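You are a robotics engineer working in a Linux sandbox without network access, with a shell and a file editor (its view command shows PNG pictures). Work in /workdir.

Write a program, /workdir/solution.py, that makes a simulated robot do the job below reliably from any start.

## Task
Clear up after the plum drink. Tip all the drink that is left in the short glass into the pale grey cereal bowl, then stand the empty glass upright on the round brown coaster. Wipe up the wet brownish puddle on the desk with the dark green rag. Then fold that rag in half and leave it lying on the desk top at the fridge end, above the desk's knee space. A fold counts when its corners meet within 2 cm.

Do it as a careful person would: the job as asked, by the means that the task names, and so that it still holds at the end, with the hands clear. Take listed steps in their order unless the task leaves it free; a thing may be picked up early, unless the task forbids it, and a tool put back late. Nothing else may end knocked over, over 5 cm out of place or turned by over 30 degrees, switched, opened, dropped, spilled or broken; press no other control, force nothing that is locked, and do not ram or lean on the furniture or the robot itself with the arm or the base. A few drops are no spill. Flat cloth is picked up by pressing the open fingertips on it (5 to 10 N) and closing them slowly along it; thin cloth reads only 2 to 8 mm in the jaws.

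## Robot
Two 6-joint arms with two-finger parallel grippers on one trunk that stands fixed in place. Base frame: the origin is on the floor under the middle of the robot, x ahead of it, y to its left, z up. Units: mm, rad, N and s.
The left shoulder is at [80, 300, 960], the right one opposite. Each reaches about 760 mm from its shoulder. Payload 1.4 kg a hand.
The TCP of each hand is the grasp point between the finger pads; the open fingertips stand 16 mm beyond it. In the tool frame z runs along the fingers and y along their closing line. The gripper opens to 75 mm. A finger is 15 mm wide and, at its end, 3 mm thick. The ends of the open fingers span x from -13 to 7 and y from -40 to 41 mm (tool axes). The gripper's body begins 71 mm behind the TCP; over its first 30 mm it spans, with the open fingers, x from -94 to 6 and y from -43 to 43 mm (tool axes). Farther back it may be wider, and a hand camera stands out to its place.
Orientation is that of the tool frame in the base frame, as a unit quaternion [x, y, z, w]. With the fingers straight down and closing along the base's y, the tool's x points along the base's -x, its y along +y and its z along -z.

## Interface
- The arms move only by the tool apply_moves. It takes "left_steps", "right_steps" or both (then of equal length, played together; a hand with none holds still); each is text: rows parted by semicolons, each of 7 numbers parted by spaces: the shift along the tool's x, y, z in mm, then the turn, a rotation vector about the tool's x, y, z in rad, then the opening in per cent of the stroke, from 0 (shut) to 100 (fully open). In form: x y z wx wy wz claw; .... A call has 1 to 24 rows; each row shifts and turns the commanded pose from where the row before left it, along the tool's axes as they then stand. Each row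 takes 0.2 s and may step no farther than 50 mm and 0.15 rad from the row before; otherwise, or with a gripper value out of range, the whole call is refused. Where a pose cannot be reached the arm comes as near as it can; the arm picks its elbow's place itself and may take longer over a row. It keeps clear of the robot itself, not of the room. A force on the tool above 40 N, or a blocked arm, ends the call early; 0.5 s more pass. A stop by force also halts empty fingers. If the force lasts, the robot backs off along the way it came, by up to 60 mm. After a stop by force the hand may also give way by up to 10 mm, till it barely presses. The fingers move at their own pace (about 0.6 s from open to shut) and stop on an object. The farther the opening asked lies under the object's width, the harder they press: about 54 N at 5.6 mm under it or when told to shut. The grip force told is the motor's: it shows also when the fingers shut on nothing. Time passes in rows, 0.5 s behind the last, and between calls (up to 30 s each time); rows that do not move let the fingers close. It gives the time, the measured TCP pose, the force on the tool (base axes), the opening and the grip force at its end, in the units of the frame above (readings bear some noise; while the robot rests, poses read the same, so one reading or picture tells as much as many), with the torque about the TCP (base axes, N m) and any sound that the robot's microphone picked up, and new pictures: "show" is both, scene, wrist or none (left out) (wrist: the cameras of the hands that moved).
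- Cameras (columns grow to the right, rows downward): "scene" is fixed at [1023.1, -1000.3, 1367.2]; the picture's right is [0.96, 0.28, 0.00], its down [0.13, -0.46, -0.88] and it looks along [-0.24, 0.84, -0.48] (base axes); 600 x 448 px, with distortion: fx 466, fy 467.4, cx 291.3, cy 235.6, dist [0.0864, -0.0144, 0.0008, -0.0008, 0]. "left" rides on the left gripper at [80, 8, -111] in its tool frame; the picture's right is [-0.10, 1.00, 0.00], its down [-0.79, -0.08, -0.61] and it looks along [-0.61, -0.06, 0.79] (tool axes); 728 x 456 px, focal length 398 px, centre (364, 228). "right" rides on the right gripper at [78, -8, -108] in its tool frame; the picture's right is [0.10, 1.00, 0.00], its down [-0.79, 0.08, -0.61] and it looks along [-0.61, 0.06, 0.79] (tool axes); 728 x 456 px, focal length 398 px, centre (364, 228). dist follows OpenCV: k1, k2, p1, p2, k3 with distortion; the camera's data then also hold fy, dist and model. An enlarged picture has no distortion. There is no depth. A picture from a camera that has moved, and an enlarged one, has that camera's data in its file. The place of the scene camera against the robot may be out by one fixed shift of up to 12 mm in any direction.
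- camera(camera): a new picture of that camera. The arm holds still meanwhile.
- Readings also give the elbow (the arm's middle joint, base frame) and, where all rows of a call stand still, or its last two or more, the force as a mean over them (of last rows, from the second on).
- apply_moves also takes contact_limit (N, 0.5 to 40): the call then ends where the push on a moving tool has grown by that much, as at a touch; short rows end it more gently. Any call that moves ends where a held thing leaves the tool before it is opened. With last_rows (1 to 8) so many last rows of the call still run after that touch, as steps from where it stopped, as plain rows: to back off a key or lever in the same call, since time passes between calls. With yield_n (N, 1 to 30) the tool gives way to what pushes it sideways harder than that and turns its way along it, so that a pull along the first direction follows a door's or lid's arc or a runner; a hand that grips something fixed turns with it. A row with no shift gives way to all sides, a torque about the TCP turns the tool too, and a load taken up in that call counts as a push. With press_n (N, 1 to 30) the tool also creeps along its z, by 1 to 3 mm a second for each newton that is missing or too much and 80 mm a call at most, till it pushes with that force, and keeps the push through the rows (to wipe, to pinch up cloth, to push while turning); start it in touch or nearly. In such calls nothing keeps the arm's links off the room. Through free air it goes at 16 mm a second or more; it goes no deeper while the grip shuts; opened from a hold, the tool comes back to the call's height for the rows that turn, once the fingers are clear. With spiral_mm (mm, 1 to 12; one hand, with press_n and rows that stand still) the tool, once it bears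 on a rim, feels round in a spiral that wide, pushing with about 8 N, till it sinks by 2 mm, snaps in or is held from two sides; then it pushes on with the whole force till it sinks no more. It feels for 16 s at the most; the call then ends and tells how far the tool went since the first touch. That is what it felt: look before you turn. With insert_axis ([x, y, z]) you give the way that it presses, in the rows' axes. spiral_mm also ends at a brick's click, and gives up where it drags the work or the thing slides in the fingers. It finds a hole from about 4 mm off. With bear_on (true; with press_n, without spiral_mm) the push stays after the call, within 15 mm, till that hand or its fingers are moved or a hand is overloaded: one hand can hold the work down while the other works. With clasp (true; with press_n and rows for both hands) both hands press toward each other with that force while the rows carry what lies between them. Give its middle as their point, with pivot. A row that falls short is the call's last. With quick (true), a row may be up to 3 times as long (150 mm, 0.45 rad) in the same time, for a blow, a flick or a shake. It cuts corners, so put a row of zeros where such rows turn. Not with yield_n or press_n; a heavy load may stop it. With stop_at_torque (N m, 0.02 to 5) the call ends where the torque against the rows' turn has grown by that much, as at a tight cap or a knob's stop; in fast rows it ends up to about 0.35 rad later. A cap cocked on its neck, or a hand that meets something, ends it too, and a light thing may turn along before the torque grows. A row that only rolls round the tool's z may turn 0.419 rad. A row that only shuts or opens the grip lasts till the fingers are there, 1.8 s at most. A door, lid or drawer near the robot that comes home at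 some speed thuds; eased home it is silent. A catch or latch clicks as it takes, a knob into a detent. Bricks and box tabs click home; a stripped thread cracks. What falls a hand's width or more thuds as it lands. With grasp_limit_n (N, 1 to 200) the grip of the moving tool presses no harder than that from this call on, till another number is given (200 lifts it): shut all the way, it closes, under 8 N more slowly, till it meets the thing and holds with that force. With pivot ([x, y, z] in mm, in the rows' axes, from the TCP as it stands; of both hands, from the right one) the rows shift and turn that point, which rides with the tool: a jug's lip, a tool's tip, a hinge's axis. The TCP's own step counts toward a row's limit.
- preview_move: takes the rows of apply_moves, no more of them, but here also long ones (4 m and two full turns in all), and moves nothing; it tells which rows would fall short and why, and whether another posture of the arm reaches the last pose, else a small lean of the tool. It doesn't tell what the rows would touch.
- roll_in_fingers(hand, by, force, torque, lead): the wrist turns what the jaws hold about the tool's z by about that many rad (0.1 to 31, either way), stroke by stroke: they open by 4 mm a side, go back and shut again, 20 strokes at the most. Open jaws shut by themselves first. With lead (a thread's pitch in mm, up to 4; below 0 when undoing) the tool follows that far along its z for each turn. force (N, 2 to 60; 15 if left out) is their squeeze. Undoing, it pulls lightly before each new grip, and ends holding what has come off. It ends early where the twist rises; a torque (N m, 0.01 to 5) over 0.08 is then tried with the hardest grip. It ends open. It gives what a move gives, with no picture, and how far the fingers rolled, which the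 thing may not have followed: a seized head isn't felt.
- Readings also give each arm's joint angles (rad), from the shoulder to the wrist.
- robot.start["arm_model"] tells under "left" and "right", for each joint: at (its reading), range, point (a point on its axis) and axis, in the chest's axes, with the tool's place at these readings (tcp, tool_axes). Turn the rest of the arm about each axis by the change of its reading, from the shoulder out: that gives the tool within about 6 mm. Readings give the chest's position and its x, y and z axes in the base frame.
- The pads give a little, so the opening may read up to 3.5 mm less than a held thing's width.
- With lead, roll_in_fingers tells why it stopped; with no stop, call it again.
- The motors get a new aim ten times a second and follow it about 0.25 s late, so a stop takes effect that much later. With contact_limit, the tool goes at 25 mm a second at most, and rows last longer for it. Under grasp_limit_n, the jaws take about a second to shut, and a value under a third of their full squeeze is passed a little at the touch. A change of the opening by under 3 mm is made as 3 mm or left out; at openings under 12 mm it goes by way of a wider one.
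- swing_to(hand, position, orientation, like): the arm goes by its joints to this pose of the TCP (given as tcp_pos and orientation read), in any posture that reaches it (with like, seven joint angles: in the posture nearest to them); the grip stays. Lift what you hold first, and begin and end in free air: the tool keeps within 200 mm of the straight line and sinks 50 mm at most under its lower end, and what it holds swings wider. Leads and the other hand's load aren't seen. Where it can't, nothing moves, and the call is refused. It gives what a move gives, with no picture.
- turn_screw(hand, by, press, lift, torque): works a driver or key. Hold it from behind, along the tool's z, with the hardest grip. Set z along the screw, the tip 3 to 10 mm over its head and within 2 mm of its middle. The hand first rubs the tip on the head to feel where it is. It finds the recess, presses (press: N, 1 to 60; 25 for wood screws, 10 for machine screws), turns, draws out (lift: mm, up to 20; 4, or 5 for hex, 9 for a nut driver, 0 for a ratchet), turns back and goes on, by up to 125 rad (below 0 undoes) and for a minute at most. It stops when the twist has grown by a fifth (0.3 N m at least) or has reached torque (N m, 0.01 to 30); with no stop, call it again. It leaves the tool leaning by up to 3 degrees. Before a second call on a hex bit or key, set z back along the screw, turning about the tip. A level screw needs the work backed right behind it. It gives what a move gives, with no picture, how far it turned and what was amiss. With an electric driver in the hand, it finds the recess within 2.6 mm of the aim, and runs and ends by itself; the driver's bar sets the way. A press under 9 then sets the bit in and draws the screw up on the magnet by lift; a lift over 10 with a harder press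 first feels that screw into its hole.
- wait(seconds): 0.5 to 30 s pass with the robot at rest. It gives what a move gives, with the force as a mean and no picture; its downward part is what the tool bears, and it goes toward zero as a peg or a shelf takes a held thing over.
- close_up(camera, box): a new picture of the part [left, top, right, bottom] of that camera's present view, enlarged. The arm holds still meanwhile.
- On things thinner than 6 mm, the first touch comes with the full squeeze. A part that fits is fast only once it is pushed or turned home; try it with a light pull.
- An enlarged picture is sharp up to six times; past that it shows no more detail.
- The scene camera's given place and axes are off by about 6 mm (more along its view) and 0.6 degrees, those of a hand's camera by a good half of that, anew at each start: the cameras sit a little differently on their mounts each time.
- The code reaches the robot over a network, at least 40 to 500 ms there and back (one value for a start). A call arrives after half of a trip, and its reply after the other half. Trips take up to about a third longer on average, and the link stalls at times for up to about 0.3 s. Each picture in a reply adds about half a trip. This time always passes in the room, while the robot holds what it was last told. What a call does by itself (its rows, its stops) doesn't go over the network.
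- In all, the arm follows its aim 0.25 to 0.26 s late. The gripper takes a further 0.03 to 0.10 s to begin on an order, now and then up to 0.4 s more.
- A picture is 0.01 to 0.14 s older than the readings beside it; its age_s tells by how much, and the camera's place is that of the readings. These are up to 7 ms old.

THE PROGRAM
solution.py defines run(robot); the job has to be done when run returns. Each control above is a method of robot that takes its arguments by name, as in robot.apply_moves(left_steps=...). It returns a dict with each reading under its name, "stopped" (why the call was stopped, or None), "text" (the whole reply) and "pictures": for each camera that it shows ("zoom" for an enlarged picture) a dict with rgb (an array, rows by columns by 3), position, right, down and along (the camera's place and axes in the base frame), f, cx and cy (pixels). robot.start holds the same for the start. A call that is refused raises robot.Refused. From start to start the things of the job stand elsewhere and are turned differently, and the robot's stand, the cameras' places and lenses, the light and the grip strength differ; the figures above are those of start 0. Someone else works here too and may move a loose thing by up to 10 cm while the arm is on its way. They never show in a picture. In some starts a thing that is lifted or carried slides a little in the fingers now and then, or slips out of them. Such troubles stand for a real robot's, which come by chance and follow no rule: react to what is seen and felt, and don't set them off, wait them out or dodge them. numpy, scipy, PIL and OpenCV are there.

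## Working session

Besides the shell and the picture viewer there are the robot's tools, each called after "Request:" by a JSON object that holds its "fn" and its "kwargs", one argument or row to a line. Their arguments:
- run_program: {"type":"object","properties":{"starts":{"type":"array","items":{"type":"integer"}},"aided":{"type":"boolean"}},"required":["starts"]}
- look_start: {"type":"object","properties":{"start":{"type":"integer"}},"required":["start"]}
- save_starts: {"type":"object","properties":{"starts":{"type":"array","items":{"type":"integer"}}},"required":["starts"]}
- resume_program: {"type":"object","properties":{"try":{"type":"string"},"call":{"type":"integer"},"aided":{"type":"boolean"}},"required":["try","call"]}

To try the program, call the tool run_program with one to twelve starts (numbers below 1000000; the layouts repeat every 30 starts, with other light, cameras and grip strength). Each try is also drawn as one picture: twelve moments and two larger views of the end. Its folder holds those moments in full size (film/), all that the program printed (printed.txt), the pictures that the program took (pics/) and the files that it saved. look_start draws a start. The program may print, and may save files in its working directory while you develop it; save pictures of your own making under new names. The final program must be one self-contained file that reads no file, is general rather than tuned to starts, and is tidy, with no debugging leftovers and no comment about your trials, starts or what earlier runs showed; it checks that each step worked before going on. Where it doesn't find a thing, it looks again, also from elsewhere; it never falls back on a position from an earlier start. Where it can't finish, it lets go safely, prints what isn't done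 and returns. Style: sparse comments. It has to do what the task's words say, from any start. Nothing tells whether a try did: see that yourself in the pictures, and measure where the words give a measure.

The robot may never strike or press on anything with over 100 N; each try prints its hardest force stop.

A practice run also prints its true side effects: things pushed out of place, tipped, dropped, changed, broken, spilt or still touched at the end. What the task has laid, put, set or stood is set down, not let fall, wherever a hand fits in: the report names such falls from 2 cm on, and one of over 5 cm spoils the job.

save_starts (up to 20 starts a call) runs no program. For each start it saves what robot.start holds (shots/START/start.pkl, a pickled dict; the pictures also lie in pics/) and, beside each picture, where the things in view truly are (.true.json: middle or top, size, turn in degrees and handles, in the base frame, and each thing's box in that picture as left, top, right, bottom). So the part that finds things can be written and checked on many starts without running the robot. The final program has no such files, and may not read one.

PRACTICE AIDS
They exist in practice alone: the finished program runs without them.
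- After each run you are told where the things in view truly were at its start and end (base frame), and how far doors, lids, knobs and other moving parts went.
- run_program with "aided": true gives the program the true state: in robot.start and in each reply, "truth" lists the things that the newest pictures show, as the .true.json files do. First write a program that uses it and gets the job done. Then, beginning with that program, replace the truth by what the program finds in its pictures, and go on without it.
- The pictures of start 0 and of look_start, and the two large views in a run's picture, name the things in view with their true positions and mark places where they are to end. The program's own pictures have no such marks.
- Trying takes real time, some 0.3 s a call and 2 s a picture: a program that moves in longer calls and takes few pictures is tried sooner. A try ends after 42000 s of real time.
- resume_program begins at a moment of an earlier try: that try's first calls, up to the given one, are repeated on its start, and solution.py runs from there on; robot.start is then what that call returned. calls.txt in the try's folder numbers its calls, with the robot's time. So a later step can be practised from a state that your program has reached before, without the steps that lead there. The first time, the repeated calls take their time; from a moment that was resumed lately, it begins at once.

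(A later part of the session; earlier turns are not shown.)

```bash
cd /workdir; ls; wc -l src/*.py core.py; cat build.sh; cat devrun.py; cat sol_whole.py
```

```text
__pycache__
build.sh
cal
core.py
core_f.py
counter
crop.py
dev.py
devrun.py
exp.py
kin.py
ld.py
mont.py
nf.sh
pics
runs
shots
show.py
sol_dev.py
sol_whole.py
solution.py
src
src_v1
start0
sv
t1.py
t10.py
t11.py
t12.py
t13.py
t14.py
t15.py
t16.py
t17.py
t18.py
t18b.py
t19.py
t2.py
t20.py
t21.py
t22.py
t23.py
t24.py
t25.py
t26.py
t3.py
t30.py
t31.py
t32.py
t33.py
t34.py
t35.py
t36.py
t37.py
t38.py
t39.py
t4.py
t40.py
t41.py
t42.py
t43.py
t44.py
t45.py
t46.py
t47.py
t5.py
t50.py
t51.py
t52.py
t53.py
t54.py
t55.py
t56.py
t57.py
t58.py
t59.py
t6.py
t60.py
t61.py
t62.py
t63.py
t64.py
t65.py
t66.py
t7.py
t8.py
t9.py
tab.py
v
vis.py
    73 src/a_base.py
   165 src/b_arm.py
   222 src/c_view.py
    91 src/d_calib.py
   113 src/e_rag.py
    90 src/f_job.py
   207 src/g_glass.py
   241 src/h_cloth.py
  1202 core.py
  2404 total
#!/bin/sh
cd /workdir; cat src/*.py > core.py
"""development wrapper: logs calls, method results and the truth"""
import pickle, functools, traceback, time as _t
import core
from core import *
np.set_printoptions(suppress=True,linewidth=220,precision=1)
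def note(*a):
    with open('notes.txt','a') as f: print(*a,file=f)
class Spy:
    def __init__(s,robot):
        s.r=robot; s.start=robot.start; s.Refused=robot.Refused; s.log=[dict(start=robot.start)]; s.last=robot.start
        s.truth={t['name']:t for t in robot.start.get('truth') or []}
    def __getattr__(s,n):
        def f(**kw):
            r=getattr(s.r,n)(**kw); s.log.append(dict(call=n,kw=kw,r=r))
            if 'time' in r: s.last=r
            s.truth.update({t['name']:t for t in r.get('truth') or []})
            if r['stopped']: note('  STOP',len(s.log)-1,r['stopped'][:170])
            for k in r:
                if 'out of reach' in k: note('  REACH',len(s.log)-1,k[:6],r[k][:140])
                if 'sound' in k or 'hear' in k or 'micro' in k: note('  SOUND',len(s.log)-1,k,r[k])
            return r
        return f
    def save(s): pickle.dump(s.log,open('log.pkl','wb'))
SPY=None
OFF=np.zeros(3)
NAMES={'glass':'short glass','bowl':'cereal bowl','coaster':'coaster','rag':'green rag'}
def true(kind):
    t=SPY.truth.get(NAMES[kind]); return None if t is None else np.array(t['centre'])+OFF
def short(x):
    if isinstance(x,Rag): return f'Rag{(x.corners-OFF)[:,:2].round().astype(int).tolist()} turn {x.turn:.0f} w {x.width:.0f} d {x.depth:.0f}'
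    if isinstance(x,Arm): return x.side
    if isinstance(x,View): return x.arm.side+'view'
    if isinstance(x,np.ndarray): return str(x).replace('\n','') if x.size<13 else f'array{x.shape}'
    if isinstance(x,(list,tuple)): return '('+','.join(map(short,x))+')' if len(x)<4 else f'list{len(x)}'
    if isinstance(x,float): return f'{x:.1f}'
    return str(x)[:60] if not hasattr(x,'desk') and not isinstance(x,Desk) else ''
def own():
    t=SPY.truth.get('green rag')
    if not t: return ''
    c=np.array(t['own_corners']); return f"own {c.astype(int).tolist()} gaps {length(c[0]-c[1]):.0f} {length(c[2]-c[3]):.0f} open {t['lies_open']} top {t['top_z']}"
def trace(owner,name,extra=None):
    if not hasattr(owner,name): return
    f=getattr(owner,name)
    @functools.wraps(f)
    def g(*a,**k):
        r=f(*a,**k); note(f'[{len(SPY.log)-1} t{SPY.last["time"]:.0f}]',name,' '.join(short(x) for x in a if isinstance(x,(str,Arm,View))),'->',short(r),extra(r,*a) if extra else ''); return r
    setattr(owner,name,g)
def hand(a): return f'p {a.pose[0]} open {a.opening} F {a.force}'
def watch():
    cal=core.calibrate
    def calibrate(views):
        r=cal(views); SPY.log[0]['errors']={a.side:a.errors for a in views}; note('places',{k:(v[:2].round().tolist()) for k,v in r.items()})
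        d=[r[k]-true(k) for k in('bowl','coaster','glass') if k in r and true(k) is not None]
        if d: OFF[:2]=np.mean(d,0)[:2]; note('offset',OFF)
        trace(core,'find_place',lambda r,v,kind,*a:f'score {getattr(v,"score",0):.2f} true {true(kind)}'); return r
    core.calibrate=calibrate
    trace(core,'desk_edges'); trace(core,'find_empty',lambda r,v,*a:f'score {v.score:.2f} true {true("glass")}'); trace(core,'find_drink',lambda *a:f'true {true("glass")}')
    for n in('take','way_to_pour','pour','set_down','stand'): trace(Glass,n,lambda r,g,*a:f'open {g.arm.opening} trim {g.arm.trim[0]} mouth {g.mouth} foot {g.foot()} full {g.full} true {true("glass")} tilt {SPY.truth.get("short glass",{}).get("tilt")}')
    for n in('find','seams','gap','scoop','peek','lay'): trace(Cloth,n,lambda r,c,*a:own()+''.join(f' | {x.side[0]} {x.pose[0]+x.pose[1]@TIP-OFF} o{x.opening}' for x in c.arms if x.opening<10))
    trace(Cloth,'wet'); trace(Rag,'misfit')
    trace(core,'find_corner',lambda r,v,rag,k,*a:f'k {k} score {v.score:.2f} err {None if r is None else (r-OFF-SPY.truth["green rag"]["own_corners"][3*k])[:2]}' if SPY.truth else f'{v.score:.2f}')
    trace(core,'find_seam',lambda r,v,*a:f'score {v.score:.2f}')
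def go(robot,main=None):
    global SPY
    SPY=Spy(robot); watch()
    try: (main or core.run)(SPY)
    except Exception: note(traceback.format_exc()); print('CRASH',traceback.format_exc()[-400:])
    finally: SPY.save()
import sys; sys.path.insert(0,'/workdir')
import devrun
def run(robot): devrun.go(robot)
```

```bash
cd /workdir; cat src/a_base.py src/b_arm.py
```

```text
"""Pour the drink into the bowl, stand the glass on the coaster, wipe the puddle and fold the rag."""
from contextlib import suppress

import cv2
import numpy as np
from scipy.optimize import least_squares
from scipy.spatial.transform import Rotation

# Lengths are in mm. The arms are calibrated so that the desk top lies at DESK.
DESK = 780.0
HEIGHTS = {"glass": 72.0, "bowl": 68.8, "coaster": 4.7, "drink": 24.0}
RADII = {"glass": 32.9, "bowl": 74.0, "coaster": 50.2}
LAYER = 6.5
STROKE = 75.0
STRAIGHT_ELBOW = 0.24
FINGERTIPS = np.array([[5.0, -40.4, 16.0], [5.0, 40.4, 16.0]])
CAMERA, CAMERA_SLANT = np.array([80.0, 0.0, -110.0]), 37.7
TIP = np.array([6.0, 0.0, 16.0])
UP = np.array([0.0, 0.0, 1.0])


class Unfinished(Exception):
    """A step cannot be done."""


class Interrupted(Exception):
    """A move was cut short, or the held thing is gone."""


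def rot(v):
    return Rotation.from_rotvec(v).as_matrix()


def rotvec(R):
    return Rotation.from_matrix(R).as_rotvec()


def orthonormal(M):
    u, _, vt = np.linalg.svd(M)
    return u @ vt


def length(v):
    return np.linalg.norm(v, axis=-1)


def unit(v):
    return v / (length(v)[..., None] + 1e-12)


def level(degrees):
    return np.array([np.cos(np.radians(degrees)), np.sin(np.radians(degrees)), 0.0])


def bearing(v):
    return np.degrees(np.arctan2(v[1], v[0]))


def at(point, height):
    return np.array([point[0], point[1], DESK + height])


def aim(heading, pitch, roll=0.0):
    """Tool axes for fingers that point along heading and pitch below the level, in degrees."""
    z = level(heading) * np.cos(np.radians(pitch)) - UP * np.sin(np.radians(pitch))
    y = level(heading + 90)
    return np.c_[np.cross(y, z), y, z] @ rot(UP * np.radians(roll))


def circle(radius, n):
    t = np.arange(n) * 2 * np.pi / n
    return radius * np.c_[np.cos(t), np.sin(t), np.zeros(n)]


class Arm:
    """One arm. Its poses are true ones: the readings corrected by the calibration in self.errors."""

    # joint offsets, base shift, camera shift and camera turn
    SPREAD = np.r_[np.radians([0.4, 0.3, 0.4, 3, 3, 3]), 10, 10, 10, 3.5, 3.5, 6, np.radians([0.35] * 3)]

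    def __init__(self, robot, side):
        self.robot, self.side = robot, side
        start = robot.start
        model = start["arm_model"][side]
        chest, origin = np.array(start["chest axes"]).T, np.array(start["chest position"])
        self.joints = [i for i, axis in enumerate(model["axis"]) if any(axis)]
        self.zero = np.array(model["at"])[self.joints]
        self.limits = np.array(model["range"])[self.joints].T
        self.limits[0, 2] = STRAIGHT_ELBOW
        self.points = np.array(model["point"])[self.joints] @ chest.T + origin
        self.axes = unit(np.array(model["axis"])[self.joints] @ chest.T)
        self.tcp = chest @ model["tcp"] + origin
        self.tool = orthonormal(chest @ np.array(model["tool_axes"]).T)
        self.shoulder = at(self.points[0], 0)
        self.errors = np.zeros(15)
        self.read(start)
        self.sent = self.raw
        self.relax()
        self.claw = min(self.opening, STROKE)

    def relax(self):
        """Drop the trim: the shift and turn that are added to each command to make up for friction and load."""
        self.trim = np.zeros(3), np.eye(3)

    def read(self, reply):
        def value(name):
            return np.array(reply[f"{self.side}_{name}"], float)
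        self.raw = value("tcp_pos"), Rotation.from_quat(value("orientation")).as_matrix()
        self.q = value("joint angles")[self.joints]
        self.opening, self.force = float(value("opening")), value("contact_force")

    def forward(self, q):
        R, t, points, axes = np.eye(3), np.zeros(3), [], []
        for point, axis, turn in zip(self.points, self.axes, rot(self.axes * (q - self.zero)[:, None])):
            points.append(R @ point + t)
            axes.append(R @ axis)
            t, R = t + R @ (point - turn @ point), R @ turn
        return R @ self.tcp + t, R @ self.tool, np.array(points), np.array(axes)

    def solve(self, p, R, q=None, margin=0.03):
        """Joint readings for a true pose, and how far they fall short of it."""
        q = (self.q if q is None else q).copy()
        for _ in range(40):
            here, turned, points, axes = self.forward(q + self.errors[:6])
            miss = np.r_[p - self.errors[6:9] - here, 200 * rotvec(R @ turned.T)]
            J = np.vstack([np.cross(axes, here - points).T, 200 * axes.T])
            step = np.linalg.solve(J.T @ J + 30 * np.eye(6), J.T @ miss)
            last, q = q, np.clip(q + step / max(1, np.abs(step).max() / 0.4),
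                                 self.limits[0] + margin, self.limits[1] - margin)
            if np.abs(q - last).max() < 1e-4:
                break
        return q, length(miss)

    def reaches(self, poses):
        q = self.q
        for p, R, *_ in poses:
            q, short = self.solve(p, R, q)
            if short > 2 or q[2] < STRAIGHT_ELBOW + 0.18:
                return False
        return True

    def correction(self, q, errors=None):
        """The turn and shift that take a pose as read to the true one."""
        errors = self.errors if errors is None else errors
        read, true = self.forward(q), self.forward(q + errors[:6])
        turn = true[1] @ read[1].T
        return turn, true[0] + errors[6:9] - turn @ read[0]

    def true(self, raw):
        turn, shift = self.correction(self.q)
        return turn @ raw[0] + shift, turn @ raw[1]

    @property
    def pose(self):
        return self.true(self.raw)

    @property
    def target(self):
        p, R = self.true(self.sent)
        return p - self.trim[0], self.trim[1].T @ R

    def commands(self, poses):
        """The commands (p, R, opening) for true poses (p, R) or (p, R, opening), after the last one sent."""
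        commands, q = [(*self.sent, self.claw)], self.q
        for p, R, *opening in poses:
            p, R = p + self.trim[0], self.trim[1] @ R
            q = self.solve(p, R, q)[0]
            turn, shift = self.correction(q)
            commands.append((turn.T @ (p - shift), turn.T @ R, opening[0] if opening else commands[-1][2]))
        return commands

    def vantage(self, spot, nearest, height, below=12, facing=None):
        """The nearest pose in reach from which the camera sees the spot, so many degrees below its middle."""
        straight = bearing(spot - self.shoulder)
        for distance in range(nearest, nearest + 400, 20):
            heading = straight if facing is None else np.interp(distance - nearest, (0, 160), (facing, straight))
            R = aim(heading, min(np.degrees(np.arctan2(height, distance)) + CAMERA_SLANT - below, 88))
            p = at(spot - distance * level(heading), height) - R @ CAMERA
            if self.reaches([(p, R), (p + 25 * unit(at(p, 0) - self.shoulder), R)]):
                break
        return p, R

    def look(self):
        return View(self.robot.camera(camera=self.side)["pictures"][self.side], self)


def play(paths, step, turn, rest):
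    """Take one or both arms along their paths, in step with each other. Gives the reason for a stop, or None."""
    legs = max(map(len, paths.values()))
    commands = {arm: arm.commands(path) for arm, path in paths.items()}
    commands = {arm: way + way[-1:] * (legs + 1 - len(way)) for arm, way in commands.items()}
    rows = {arm: [] for arm in paths}
    for k in range(legs):
        moves = {arm: (way[k + 1][0] - way[k][0], rotvec(way[k][1].T @ way[k + 1][1])) for arm, way in commands.items()}
        n = int(max(max(length(shift) / step, length(spin) / turn) for shift, spin in moves.values())) + 1
        for arm, (shift, spin) in moves.items():
            (p, R, claw), last = commands[arm][k], commands[arm][k + 1][2]
            for claw in np.linspace(claw, last, n + 1)[1:]:
                row, p, R = np.r_[R.T @ shift, spin] / n, p + shift / n, R @ rot(spin / n)
                rows[arm].append((row, p, R, claw))
    for arm, way in commands.items():
        rows[arm] += [(np.zeros(6), *way[-1])] * rest
    for first in range(0, len(rows[arm]), 24):
        parts = {arm: rows[arm][first:first + 24] for arm in paths}
        reply = arm.robot.apply_moves(**{
            f"{arm.side}_steps": ";".join(" ".join(f"{x:.4f}" for x in (*row, np.clip(100 * claw / STROKE, 0, 100))) for row, _, _, claw in part)
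            for arm, part in parts.items()})
        stopped = reply["stopped"] or next((key for key in reply if "out of reach" in key), None)
        for arm, part in parts.items():
            arm.read(reply)
            arm.sent, arm.claw = arm.raw if stopped else part[-1][1:3], part[-1][3]
        if stopped:
            return stopped
    return None


def move(paths, step=30.0, turn=0.12, rest=0):
    """Play the paths. Where a pose was out of reach, go on to their ends."""
    for paths in (paths, {arm: path[-1:] for arm, path in paths.items()}):
        stopped = play(paths, step, turn, rest)
        if not stopped:
            break
        if "left the tool" in stopped or "force" in stopped:
            raise Interrupted(stopped)


def settle(goals, within=1.5, tries=3):
    """Trim the commands till the hands are at their goals."""
    for _ in range(tries):
        off = [arm for arm, (p, R, *_) in goals.items()
               if length(p - arm.pose[0]) > within or length(rotvec(R @ arm.pose[1].T)) > 0.012 * within]
        if not off:
            break
        for arm in off:
            (p, R, *_), (here, axes) = goals[arm], arm.pose
            aimed, turned = arm.true(arm.sent)
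            arm.trim = np.clip(aimed - here, -45, 45), rot(np.clip(rotvec(turned @ axes.T), -0.15, 0.15))
        move({arm: [goals[arm]] for arm in off}, step=10, rest=1)
```

```bash
cd /workdir; cat src/c_view.py
```

```text
class View:
    """A hand camera's picture, with colours relative to those of the desk top."""

    def __init__(self, picture, arm):
        self.arm, self.q, self.raw, self.opening = arm, arm.q, arm.raw, arm.opening
        self.told = (np.array(picture["position"], float),
                     orthonormal(np.c_[picture["right"], picture["down"], picture["along"]]))
        self.f, self.centre = picture["f"], np.array([picture["cx"], picture["cy"]]) - 0.5
        self.rgb = np.asarray(picture["rgb"])
        self.place()
        self.survey()

    def place(self, errors=None):
        errors = self.arm.errors if errors is None else errors
        turn, shift = self.arm.correction(self.q, errors)
        axes = turn @ self.told[1]
        self.origin, self.axes = turn @ self.told[0] + shift + axes @ errors[9:12], axes @ rot(errors[12:])
        self.tool = turn @ self.raw[0] + shift, turn @ self.raw[1]

    def survey(self):
        height, width = self.rgb.shape[:2]
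        hand = np.zeros((height, width), np.uint8)
        for sign in (-1, 1):
            finger = np.array([(6, 0, 17), (6, 4, 17), (-13, 0, 17), (6, 25, -56), (-30, 25, -56), (-55, 0, -60)], float)
            finger[:, 1] = sign * (finger[:, 1] + self.opening / 2)
            cv2.fillConvexPoly(hand, cv2.convexHull(self.tool_px(finger).astype(np.int32)), 1)
        hand[int(self.tool_px(np.array([(6, 0, -56.0)]))[0, 1]) - 12:] = 1
        hand = cv2.dilate(hand, np.ones((5, 5) if self.arm.errors.any() else (31, 31)))
        hand[:3] = hand[:, :3] = hand[:, -3:] = 1
        self.free = 1 - hand.astype(np.float32)
        self.near = (np.abs(self.ground()[..., :2] - (730, -80)) < (350, 520)).all(axis=-1) & (hand == 0)
        rgb = cv2.GaussianBlur(self.rgb.astype(np.float32), (0, 0), 0.7) + 1
        colours = rgb[self.near] if self.near.any() else rgb.reshape(-1, 3)
        low, high = np.percentile(colours[:, 1], [70, 97])
        relative = rgb / np.median(colours[(colours[:, 1] >= low) & (colours[:, 1] <= high)], axis=0)
        self.light = relative[..., 1].copy()
        smooth = cv2.GaussianBlur(relative, (0, 0), 0.8)
        self.red, self.blue = (2 * (smooth[..., k] - smooth[..., 1]) / (smooth[..., k] + smooth[..., 1]) for k in (0, 2))

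    def px(self, points):
        v = (points - self.origin) @ self.axes
        return self.f * v[..., :2] / np.maximum(v[..., 2:], 1) + self.centre

    def tool_px(self, points):
        return self.px(self.tool[0] + points @ self.tool[1].T)

    def ray(self, pixels):
        v = (pixels - self.centre) / self.f
        return np.concatenate([v, np.ones_like(v[..., :1])], axis=-1) @ self.axes.T

    def on(self, pixels, z):
        ray = self.ray(pixels)
        return self.origin + ray * (z - self.origin[2]) / np.minimum(ray[..., 2:], -1e-3)

    def ground(self):
        """The point of the desk's plane behind each pixel."""
        return self.on(np.indices(self.rgb.shape[:2]).transpose(1, 2, 0)[..., ::-1], DESK)

    def blobs(self, mask, least=40):
        n, labels, stats, _ = cv2.connectedComponentsWithStats((mask & self.near).astype(np.uint8))
        return [labels == k for k in range(1, n) if stats[k, cv2.CC_STAT_AREA] >= least]

    def outline(self, blob, height=0.0):
        """A blob's outline on a level plane, and which of its points are real edges and not cut-offs."""
        contours = cv2.findContours(blob.astype(np.uint8), cv2.RETR_EXTERNAL, cv2.CHAIN_APPROX_NONE)[0]
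        pixels = max(contours, key=len)[:, 0]
        clear = cv2.erode(self.near.astype(np.uint8), np.ones((5, 5)))
        return self.on(pixels, DESK + height), clear[pixels[:, 1], pixels[:, 0]] > 0

    def lines(self):
        grey = cv2.GaussianBlur(self.light, (0, 0), 0.7)
        grey = np.clip(210 * grey, 0, 255).astype(np.uint8)
        found = cv2.createLineSegmentDetector(0, 0.8, 0.6, 1.0).detect(grey)[0]
        ends = np.zeros((0, 2, 2)) if found is None else found.reshape(-1, 2, 2)
        ends = ends[length(ends[:, 0] - ends[:, 1]) > 70]
        return ends[sample(self.free, ends.mean(axis=1, keepdims=True))[:, 0] > 0.5] if len(ends) else ends


def sample(image, pixels):
    return cv2.remap(image, pixels.astype(np.float32), None, cv2.INTER_LINEAR)


def area_and_middle(outline):
    m = cv2.moments(outline[:, :2].astype(np.float32))
    return m["m00"], np.array([m["m10"], m["m01"]]) / max(m["m00"], 1e-6)


def ring_score(view, kind, centres, gap):
    """How well a level ring at each of these centres fits the rim of the glass, bowl or coaster."""
    ring = circle(RADII[kind], 48)
    pixels = view.px(centres[:, None] + ring)
    tangent = unit(np.roll(pixels, -1, axis=1) - np.roll(pixels, 1, axis=1))
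    out = gap * np.dstack([-tangent[..., 1], tangent[..., 0]])

    def step(image):
        return sample(image, pixels - out) - sample(image, pixels + out)
    if kind == "glass":
        sides = np.minimum(sample(view.light, pixels - 1.6 * out), sample(view.light, pixels + 1.6 * out))
        fit = np.tanh((sides - sample(view.light, pixels)) / 0.12)
    elif kind == "bowl":
        far = unit(centres - view.origin)[:, :2] @ ring[:, :2].T > -10
        inside, outside = sample(view.blue, pixels - 1.5 * out), sample(view.blue, pixels + 2 * out)
        pale = (np.maximum(inside, outside * ~far) > 0.025) & (sample(view.red, pixels - 2 * out) > -0.02)
        fit = pale * np.tanh(step(view.red) / 0.06 + np.where(far, step(view.blue) / 0.1, step(view.light) / 0.2))
    else:
        fit = np.tanh(step(view.red) / 0.2) * (sample(view.blue, pixels - 2 * out) < -0.08)
    seen = sample(view.free, pixels) > 0.99
    return (fit * seen).sum(axis=1) / np.maximum(seen.sum(axis=1), 0.7 * len(ring))


def grid(*spans):
    return np.stack(np.meshgrid(*[np.arange(-half, half + step / 2, step) for half, step in spans]), -1).reshape(-1, 3)


def fit_ring(view, kind, guesses):
    """The best centre for a rim among or near these guesses, and its score."""
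    scores = np.concatenate([ring_score(view, kind, part, 2.2) for part in np.array_split(guesses, len(guesses) // 1000 + 1)])
    centre = guesses[scores.argmax()]
    for size, gap in ((1.5, 2.0), (0.6, 1.6), (0.25, 1.4)):
        along = unit(centre - view.origin)
        across = unit(np.cross(along, UP))
        moves = grid((4 * size, size), (4 * size, size), (16 * size, 4 * size)) @ np.array([across, np.cross(along, across), along])
        scores = ring_score(view, kind, centre + moves, gap)
        centre = centre + moves[scores.argmax()]
    return centre, scores.max()


def find_rim(view, kind, near=None, least=0.5):
    """The centre of the rim of the glass, bowl or coaster, or None. It looks ever farther from where it is expected."""
    close, wide = {"glass": (grid((32, 2), (26, 2), (8, 8)), grid((130, 2.5), (130, 2), (0, 1))),
                   "coaster": (grid((45, 3), (45, 3), (0, 1)), grid((130, 4), (130, 4), (0, 1))),
                   "bowl": (grid((30, 3), (30, 3), (0, 1)), grid((140, 5), (140, 5), (0, 1)))}[kind]
    if kind == "bowl":
        searches = [([(700, -120)], grid((180, 5), (280, 5), (0, 1)))]
    else:
        searches = [([outline.mean(axis=0) for outline, _ in brown_patches(view)[kind]], close)]
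    if near is not None:
        searches = [([near], close), ([near], wide), *searches]
    best = None, least
    view.score = 0
    for seeds, moves in searches:
        if seeds and best[1] < 0.6:
            found = fit_ring(view, kind, np.vstack([at(seed, HEIGHTS[kind]) + moves for seed in seeds]))
            view.score = max(view.score, found[1])
            best = max(best, found, key=lambda fit: fit[1] * (fit[0] is None or near is None or 1 - length(at(fit[0], 0) - at(near, 0)) / 600))
    return best[0]


def find_place(view, kind, near=None, least=0.5):
    """Where on the desk the glass, bowl, coaster or puddle is, or None."""
    if kind == "puddle":
        return find_patch(view, kind)
    centre = find_rim(view, kind, near, least)
    if centre is not None and kind != "glass":
        centre = view.on(view.px(centre), DESK + HEIGHTS[kind])
    return None if centre is None else at(centre, 0)


def find_seat(view, mouth, axis, across=4, sunk=16):
    """The middle of the held glass's rim and its axis in the tool's frame, near or below those expected, or None."""
    dark = cv2.GaussianBlur(view.light, (0, 0), 4) / view.light - 1
    ahead, side = np.cross([0, 1, 0], axis), np.array([0.0, 1.0, 0.0])
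    ring, tilt = circle(RADII["glass"], 40), 0.0
    ring = ring[np.abs(ring[:, 1]) < 0.93 * RADII["glass"]] @ np.array([ahead, side, axis])
    mouth = mouth - sunk * axis
    for blur, spans, tilts in ((1.6, ((16, 2), (across, 1), (28, 0.8)), np.arange(-15, 16, 3)), (0.7, ((3, 0.5), (1, 0.5), (1.5, 0.3)), np.arange(-3, 4))):
        image, moves = np.tanh(cv2.GaussianBlur(dark, (0, 0), blur) * blur / 0.03), mouth + grid(*spans) @ np.array([ahead, side, axis])
        tilts = tilt + tilts
        scores = np.array([sample(image, view.tool_px(moves[:, None] + ring @ rot(side * np.radians(tilt)).T)).mean(axis=1) for tilt in tilts])
        k, j = np.unravel_index(scores.argmax(), scores.shape)
        mouth, tilt = moves[j], tilts[k]
    view.score = scores.max()
    return (mouth, rot(side * np.radians(tilt)) @ axis) if scores.max() > 0.4 else None


def brown_patches(view):
    """Outlines of the drink in the glass, of the coaster and of the puddle."""
    patches = {"glass": [], "coaster": [], "puddle": []}
    grain = view.light / cv2.GaussianBlur(view.light, (0, 0), 2.5)
    for blob in view.blobs(view.red > 0.105, least=100):
        core = cv2.erode(blob.astype(np.uint8), np.ones((5, 5))) > 0
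        if core.sum() < 20:
            continue
        red, blue, light = (np.median(channel[core]) for channel in (view.red, view.blue, view.light))
        if light < 0.45 and red > 0.22 and blue > -0.85 * red:
            patches["glass"].append(view.outline(blob, HEIGHTS["drink"]))
        elif red > 0.235 and np.std(grain[core]) > 0.035:
            patches["coaster"].append(view.outline(blob, HEIGHTS["coaster"]))
        elif light > 0.3 and blue < -0.6 * red:
            patches["puddle"].append(view.outline(blob))
    return patches


def find_patch(view, kind):
    """The middle of a brown patch, if all of it is in view."""
    whole = [(*area_and_middle(outline), outline[0, 2]) for outline, real in brown_patches(view)[kind] if real.mean() > 0.97]
    area, middle, z = max(whole, key=lambda found: found[0], default=(0, None, 0))
    return np.r_[middle, z] if area > 1000 else None



def find_drink(view, near, floor=0.0):
    """The glass's place from the width of the drink in it, seen from the side."""
    distance, heading = length(at(near, floor + 26) - view.origin), bearing(near - view.origin)
    size = view.f * 35 / distance
    mask = cv2.morphologyEx(((view.red > 0.12) & (view.free > 0)).astype(np.uint8), cv2.MORPH_CLOSE, np.ones((3, 9)))
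    n, labels, stats, middles = cv2.connectedComponentsWithStats(mask)
    bands = [k for k in range(1, n) if stats[k, cv2.CC_STAT_AREA] > 0.15 * size ** 2
             and length(middles[k] - view.px(at(near, floor + 26))) < 0.6 * size]
    if not bands:
        return None
    rays = view.ray(np.argwhere(labels == max(bands, key=lambda k: stats[k, cv2.CC_STAT_AREA]))[:, ::-1])
    sides = np.arctan2(rays @ level(heading + 90), rays @ level(heading))
    return at(view.origin + 34.2 / np.sin(np.ptp(sides) / 2) * level(heading + np.degrees(sides.min() + sides.max()) / 2), 0)


def find_empty(view, near, floor):
    """The empty glass's place from its rim, seen from the side."""
    p, R = view.tool
    seat = find_seat(view, R.T @ (at(near, HEIGHTS["glass"] + floor) - p), R[2], across=8, sunk=0)
    return None if seat is None else at(p + R @ seat[0], 0)
```

```bash
cd /workdir; cat src/f_job.py src/g_glass.py
```

```text
# x, y, z, heading, pitch and roll of the poses from which the desk is first seen
LOOKOUTS = {
    "right": [(430, -320, 1010, 0, 72, 0), (450, -380, 960, 25, 66, -20), (500, -330, 930, 0, 50, 0), (520, -320, 980, 5, 58, 40),
              (470, -300, 1040, 15, 62, 0), (520, -200, 980, 25, 60, -35), (470, -120, 990, 30, 66, 0)],
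    "left": [(420, 250, 1010, -10, 72, 0), (480, 140, 980, -15, 58, -40), (430, 20, 980, -40, 70, -20), (450, 120, 920, -20, 66, 0),
             (470, 60, 980, -35, 62, 35), (450, 170, 1030, -25, 62, 0), (500, 200, 960, -30, 65, 50)],
}
# how far short of the glass's middle, at what pitch and how high the hand takes it: to carry it, and to draw it nearer
GRASP = (8, 33, 42)
FAR_GRASPS = [(8, 28, 56), (8, 25, 60), (10, 22, 62)] + [(short, 20, 64) for short in range(12, 27, 2)]
# the parts of the hand that hang lowest while it pours
HOUSING = np.array([(-94, 43, -71), (-94, 43, -101), (-30, 66, -60)])
# For the rag: the hands' headings against its open edge and their steepest pitch, at which they keep clear of each other,
# and how far inside and short of the lower corners they lay the bunched upper ones.
HEADINGS, STEEPEST = {"right": 45, "left": -58}, {"right": 46, "left": 62}
LANDING = {"right": (11, 20), "left": (-21, 16)}
SWEEP, LEAN, PRESS = 28, 2, 3


class Desk:
    """The two arms and what they know of the desk."""

    def __init__(self, robot):
        self.robot = robot
        self.right, self.left = self.arms = Arm(robot, "right"), Arm(robot, "left")
        self.places, self.edges = {}, None

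    @staticmethod
    def lookouts(arm):
        return [(np.array(pose[:3], float), aim(*pose[3:])) for pose in LOOKOUTS[arm.side]]

    @staticmethod
    def rise(arm):
        """The start of a path that clears the things on the desk."""
        p, R = arm.target
        if p[2] > DESK + 130:
            return []
        return next(([pose] for back in (0, 20, 40, 60, 80) for pose in [(at(p - back * unit(at(p, 0) - arm.shoulder), 140), R)]
                     if arm.reaches([pose])), [])

    def travel(self, poses, rest=0):
        for arm in poses:
            arm.relax()
        move({arm: self.rise(arm) + [pose] for arm, pose in poses.items()}, rest=rest)

    def park(self, *arms):
        self.travel({arm: self.lookouts(arm)[0] for arm in arms})

    def look(self, arm, pose):
        self.travel({arm: pose}, rest=5)
        return arm.look()

    def survey(self):
        move({arm: [(at(arm.pose[0], 220), arm.pose[1], STROKE)] for arm in self.arms})
        views = {arm: [] for arm in self.arms}
        for poses in zip(*map(self.lookouts, self.arms)):
            move({arm: [pose] for arm, pose in zip(self.arms, poses)}, step=35, turn=0.13, rest=5)
            for arm in self.arms:
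                views[arm].append(arm.look())
        self.places = calibrate(views)
        self.edges = desk_edges(views[self.right] + views[self.left])
        if self.edges is None:
            raise Unfinished("the desk's edges were not found")
        found = [rag_outline(view, self.edges) for view in views[self.left]]
        found = [points[real] for points, real in filter(None, found) if real.sum() > 100]
        if found:
            self.places["rag"] = Rag(np.vstack(found)).middle
        self.park(*self.arms)
        for arm, kind in ((self.right, "bowl"), (self.right, "coaster"), (self.left, "puddle")):
            if kind not in self.places:
                self.locate(arm, kind, 260, 240)
                self.park(arm)

    def locate(self, arm, kind, distance, height):
        """Where a thing is now: seen from close by, after a search if it has gone."""
        lookouts, seen = self.lookouts(arm), None
        for _ in range(12):
            last = self.places.pop(kind, None)
            if last is None and not lookouts:
                break
            view = self.look(arm, lookouts.pop(0) if last is None else arm.vantage(last, distance, height))
            seen = seen if last is None else last
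            spot = find_place(view, kind, seen, least=0.45)
            if spot is not None:
                self.places[kind] = spot
                if last is not None and length(spot - last) < 40:
                    return spot
        raise Unfinished(f"the {kind} was not found")


class Glass:
    """The right hand's work with the glass. The left hand's camera watches the bowl and the coaster."""

    def __init__(self, desk):
        self.desk, self.arm = desk, desk.right
        self.full, self.floor = True, 0.0
        self.mouth = self.axis = None

    def held(self):
        return self.arm.claw == 0 and 55 < self.arm.opening < 73.5

    def grasp(self, spot, short, pitch, height):
        heading = bearing(spot - self.arm.shoulder)
        return at(spot - short * level(heading), height + self.floor), aim(heading, pitch)

    def take(self):
        """Grasp the glass low down. If it stands too far off for that, draw it nearer first."""
        arm, desk = self.arm, self.desk
        for _ in range(7):
            spot = desk.locate(arm, "glass", *((290, 190) if self.full else (230, 210)))
            self.floor = 6.0 * (length(spot - desk.places["coaster"]) < 60)
            plan = next((plan for plan in [GRASP] + FAR_GRASPS if arm.reaches([self.grasp(spot, *plan)])), None)
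            if plan is None:
                raise Unfinished("the glass stands out of reach")
            (p, R), ahead = self.grasp(spot, *plan), unit(spot - arm.shoulder)
            move({arm: [(p - 70 * ahead + 70 * UP, R, STROKE), (p - 70 * ahead + 12 * UP, R)]}, rest=2)
            settle({arm: (p - 70 * ahead, R)})
            move({arm: []}, rest=2)
            view = arm.look()
            seen = find_drink(view, spot, self.floor) if self.full else find_empty(view, spot, self.floor)
            if seen is None or length(seen - spot) > 28:
                continue
            # From the side the camera tells the direction well; the distance is better known from above.
            aside = seen - spot - (seen - spot) @ ahead * ahead
            p, spot = p + aside, spot + aside
            settle({arm: (p - 70 * ahead, R)})
            move({arm: [(p, R)]}, step=10, rest=2)
            move({arm: [(p, R, 0)]}, rest=1)
            if self.held() and plan == GRASP:
                here, axes = arm.pose
                self.mouth, self.axis = axes.T @ (at(spot, HEIGHTS["glass"] + self.floor) - here) * (1, 0, 1), unit(axes[2] * (1, 0, 1))
                return
            if self.held():
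                pull = (length(spot - arm.shoulder) - 690) * ahead
                move({arm: [(p + 12 * UP, R), (p + 12 * UP - pull, R), (p - pull, R)]}, step=6, rest=2)
                p, desk.places["glass"] = p - pull, spot - pull
            self.let_go()
        raise Unfinished("the glass could not be grasped")

    def let_go(self):
        arm = self.arm
        p, R = arm.target
        move({arm: [(p, R, STROKE)]}, rest=1)
        back = unit(arm.shoulder - at(p, 0))
        move({arm: [(p + 25 * UP + 10 * back, R), (p + 80 * UP + 45 * back, R)]}, step=10)

    def check_seat(self):
        """See how the glass sits in the fingers now."""
        if not self.held():
            raise Interrupted("the glass left the fingers")
        view = self.arm.look()
        self.mouth, self.axis = find_seat(view, self.mouth, self.axis) or (self.mouth, self.axis)
        return view

    def facing(self, heading):
        """The hand's axes with the glass upright."""
        return aim(heading, np.degrees(np.arcsin(-self.axis[2])))

    def over(self, spot, height):
        """The hand's pose with the glass's foot this high over a spot."""
        R = self.facing(bearing(spot - self.arm.shoulder))
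        return at(spot, height + HEIGHTS["glass"]) - R @ self.mouth, R

    def foot(self):
        p, R = self.arm.pose
        return p + R @ (self.mouth - HEIGHTS["glass"] * self.axis)

    def lift(self):
        arm, start = self.arm, at(self.foot(), 0)
        back = unit(arm.shoulder - start)
        high = start + max(0, length(start - arm.shoulder) - 640) * back
        move({arm: [self.over(start + 0.1 * (high - start), 35), self.over(high, 135)]}, step=15, rest=1)
        settle({arm: self.over(high, 115)}, within=10, tries=2)
        move({arm: []}, rest=2)
        self.check_seat()

    def tipped(self, bowl, side, back, tilt):
        """The hand's pose with the glass tilted toward one side and its lip over the bowl."""
        heading = bearing(bowl - self.arm.shoulder)
        tip = rot(np.radians(tilt) * np.cross(UP, level(side)))
        swing = rot(UP * np.radians(heading - bearing((tip @ self.facing(0))[:, 2])))
        R = swing @ tip @ self.facing(0)
        lip = bowl + 5 * swing @ level(side) - (back + 0.9 * max(0, 55 - tilt)) * level(heading)
        hanging = (HEIGHTS["glass"] - self.mouth @ self.axis) * np.cos(np.radians(tilt)) + 36 * np.sin(np.radians(tilt))
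        height = HEIGHTS["bowl"] + max(70, hanging + 42 - 0.25 * tilt, 6 - (HOUSING @ R[2]).min())
        return at(lip - R @ self.mouth - min(1, tilt / 50) * RADII["glass"] * swing @ tip @ level(side), height), R

    def way_to_pour(self, bowl):
        """The side to which the glass is tipped, how far short of the bowl's middle, and the steepest tilt."""
        for most in (114, 109, 104):
            for back in (0, 10, -10, 20, -20, 30, 40):
                for side in range(65, 91 if back else 86, 5):
                    if self.arm.reaches([self.tipped(bowl, side, back, tilt) for tilt in (0, 20, 35, 55, 70, 85, 100, most)]):
                        return side, back, most
        raise Unfinished("the bowl stands out of reach")

    def watch(self, kind, distance):
        """The place of the bowl or coaster, and where the left camera sees it. The known place holds unless it was moved."""
        desk, known = self.desk, self.desk.places[kind]
        seen = desk.locate(desk.left, kind, distance, 0.75 * distance)
        if length(seen - known) < 20:
            desk.places[kind] = known
        return desk.places[kind], seen

    def still_there(self, kind, seen):
        again = find_place(self.desk.left.look(), kind, seen, least=0.3)
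        return again is not None and length(again - seen) < 15

    def pour(self):
        arm = self.arm
        for _ in range(4):
            bowl, seen = self.watch("bowl", 380)
            side, back, most = self.way_to_pour(bowl)
            move({arm: [self.tipped(bowl, side, back, tilt) for tilt in (0, 20, 35)]}, step=15, turn=0.07, rest=2)
            settle({arm: self.tipped(bowl, side, back, 35)}, within=4)
            self.check_seat()
            if self.still_there("bowl", seen):
                break
            self.withdraw(bowl, side, back, (35, 20, 0))
        else:
            raise Unfinished("the bowl does not stay in its place")
        # A brisk turn keeps the drink from running down the glass's side.
        move({arm: [self.tipped(bowl, side, back, tilt) for tilt in np.linspace(35, most, int((most - 35) / 7.5) + 2)[1:]]},
             step=40, turn=0.149, rest=15)
        self.withdraw(bowl, side, back, (90, 65, 40, 20, 0))
        view = self.check_seat()
        self.full = find_drink(view, self.foot(), self.foot()[2] - DESK) is not None

    def withdraw(self, bowl, side, back, tilts):
        poses = [self.arm.target] + [self.tipped(bowl, side, back + 35 - 0.3 * tilt, tilt) for tilt in tilts]
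        move({self.arm: [(p + 45 * UP, R) for p, R in poses]}, step=14, turn=0.14, rest=3)

    def set_down(self, spot, floor):
        arm = self.arm
        settle({arm: self.over(spot, floor + 34)}, within=2, tries=2)
        settle({arm: self.over(spot, floor + 19)}, within=2, tries=1)
        self.check_seat()
        height = floor - 2
        for _ in range(3):
            move({arm: [self.over(spot, height)]}, step=5, rest=2)
            gap = self.foot()[2] - DESK - floor
            if gap < 3:
                break
            height -= min(gap + 1, 8)
        self.desk.places["glass"] = spot
        self.let_go()

    def bring(self, spot, height):
        p, R = self.over(spot, height)
        move({self.arm: [(at(p, max(p[2], self.arm.target[0][2]) - DESK), R), (p, R)]}, step=20, rest=3)

    def stand(self):
        """Set the glass on the coaster, and see whether it is well on it."""
        arm, desk = self.arm, self.desk
        for _ in range(4):
            self.bring(desk.places["coaster"], 130)
            coaster, seen = self.watch("coaster", 340)
            self.bring(coaster, 60)
            self.check_seat()
            if self.still_there("coaster", seen):
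                break
        else:
            raise Unfinished("the coaster does not stay in its place")
        self.set_down(coaster, 6)
        desk.park(desk.left)
        spot = desk.locate(arm, "glass", 230, 210)
        seen = find_place(arm.look(), "coaster", coaster, least=0.35)
        desk.places["coaster"] = coaster if seen is None else seen
        return length(spot - desk.places["coaster"]) < 16

    def clear_away(self):
        for _ in range(6):
            try:
                if not self.held():
                    self.take()
                self.lift()
                for _ in range(3):
                    if self.full:
                        self.pour()
                if self.full:
                    raise Unfinished("some drink stays in the glass")
                if self.stand():
                    return self.desk.park(self.arm)
            except Interrupted:
                if self.arm.claw == 0 and not self.held():
                    self.desk.places["glass"] = at(self.foot(), 0)
                    self.let_go()
        raise Unfinished("the glass does not stand on the coaster")

    def give_up(self):
        """Put the glass back where it was taken."""
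        if self.held():
            self.lift()
            self.bring(self.desk.places["glass"], 60)
            self.set_down(self.desk.places["glass"], self.floor)
```

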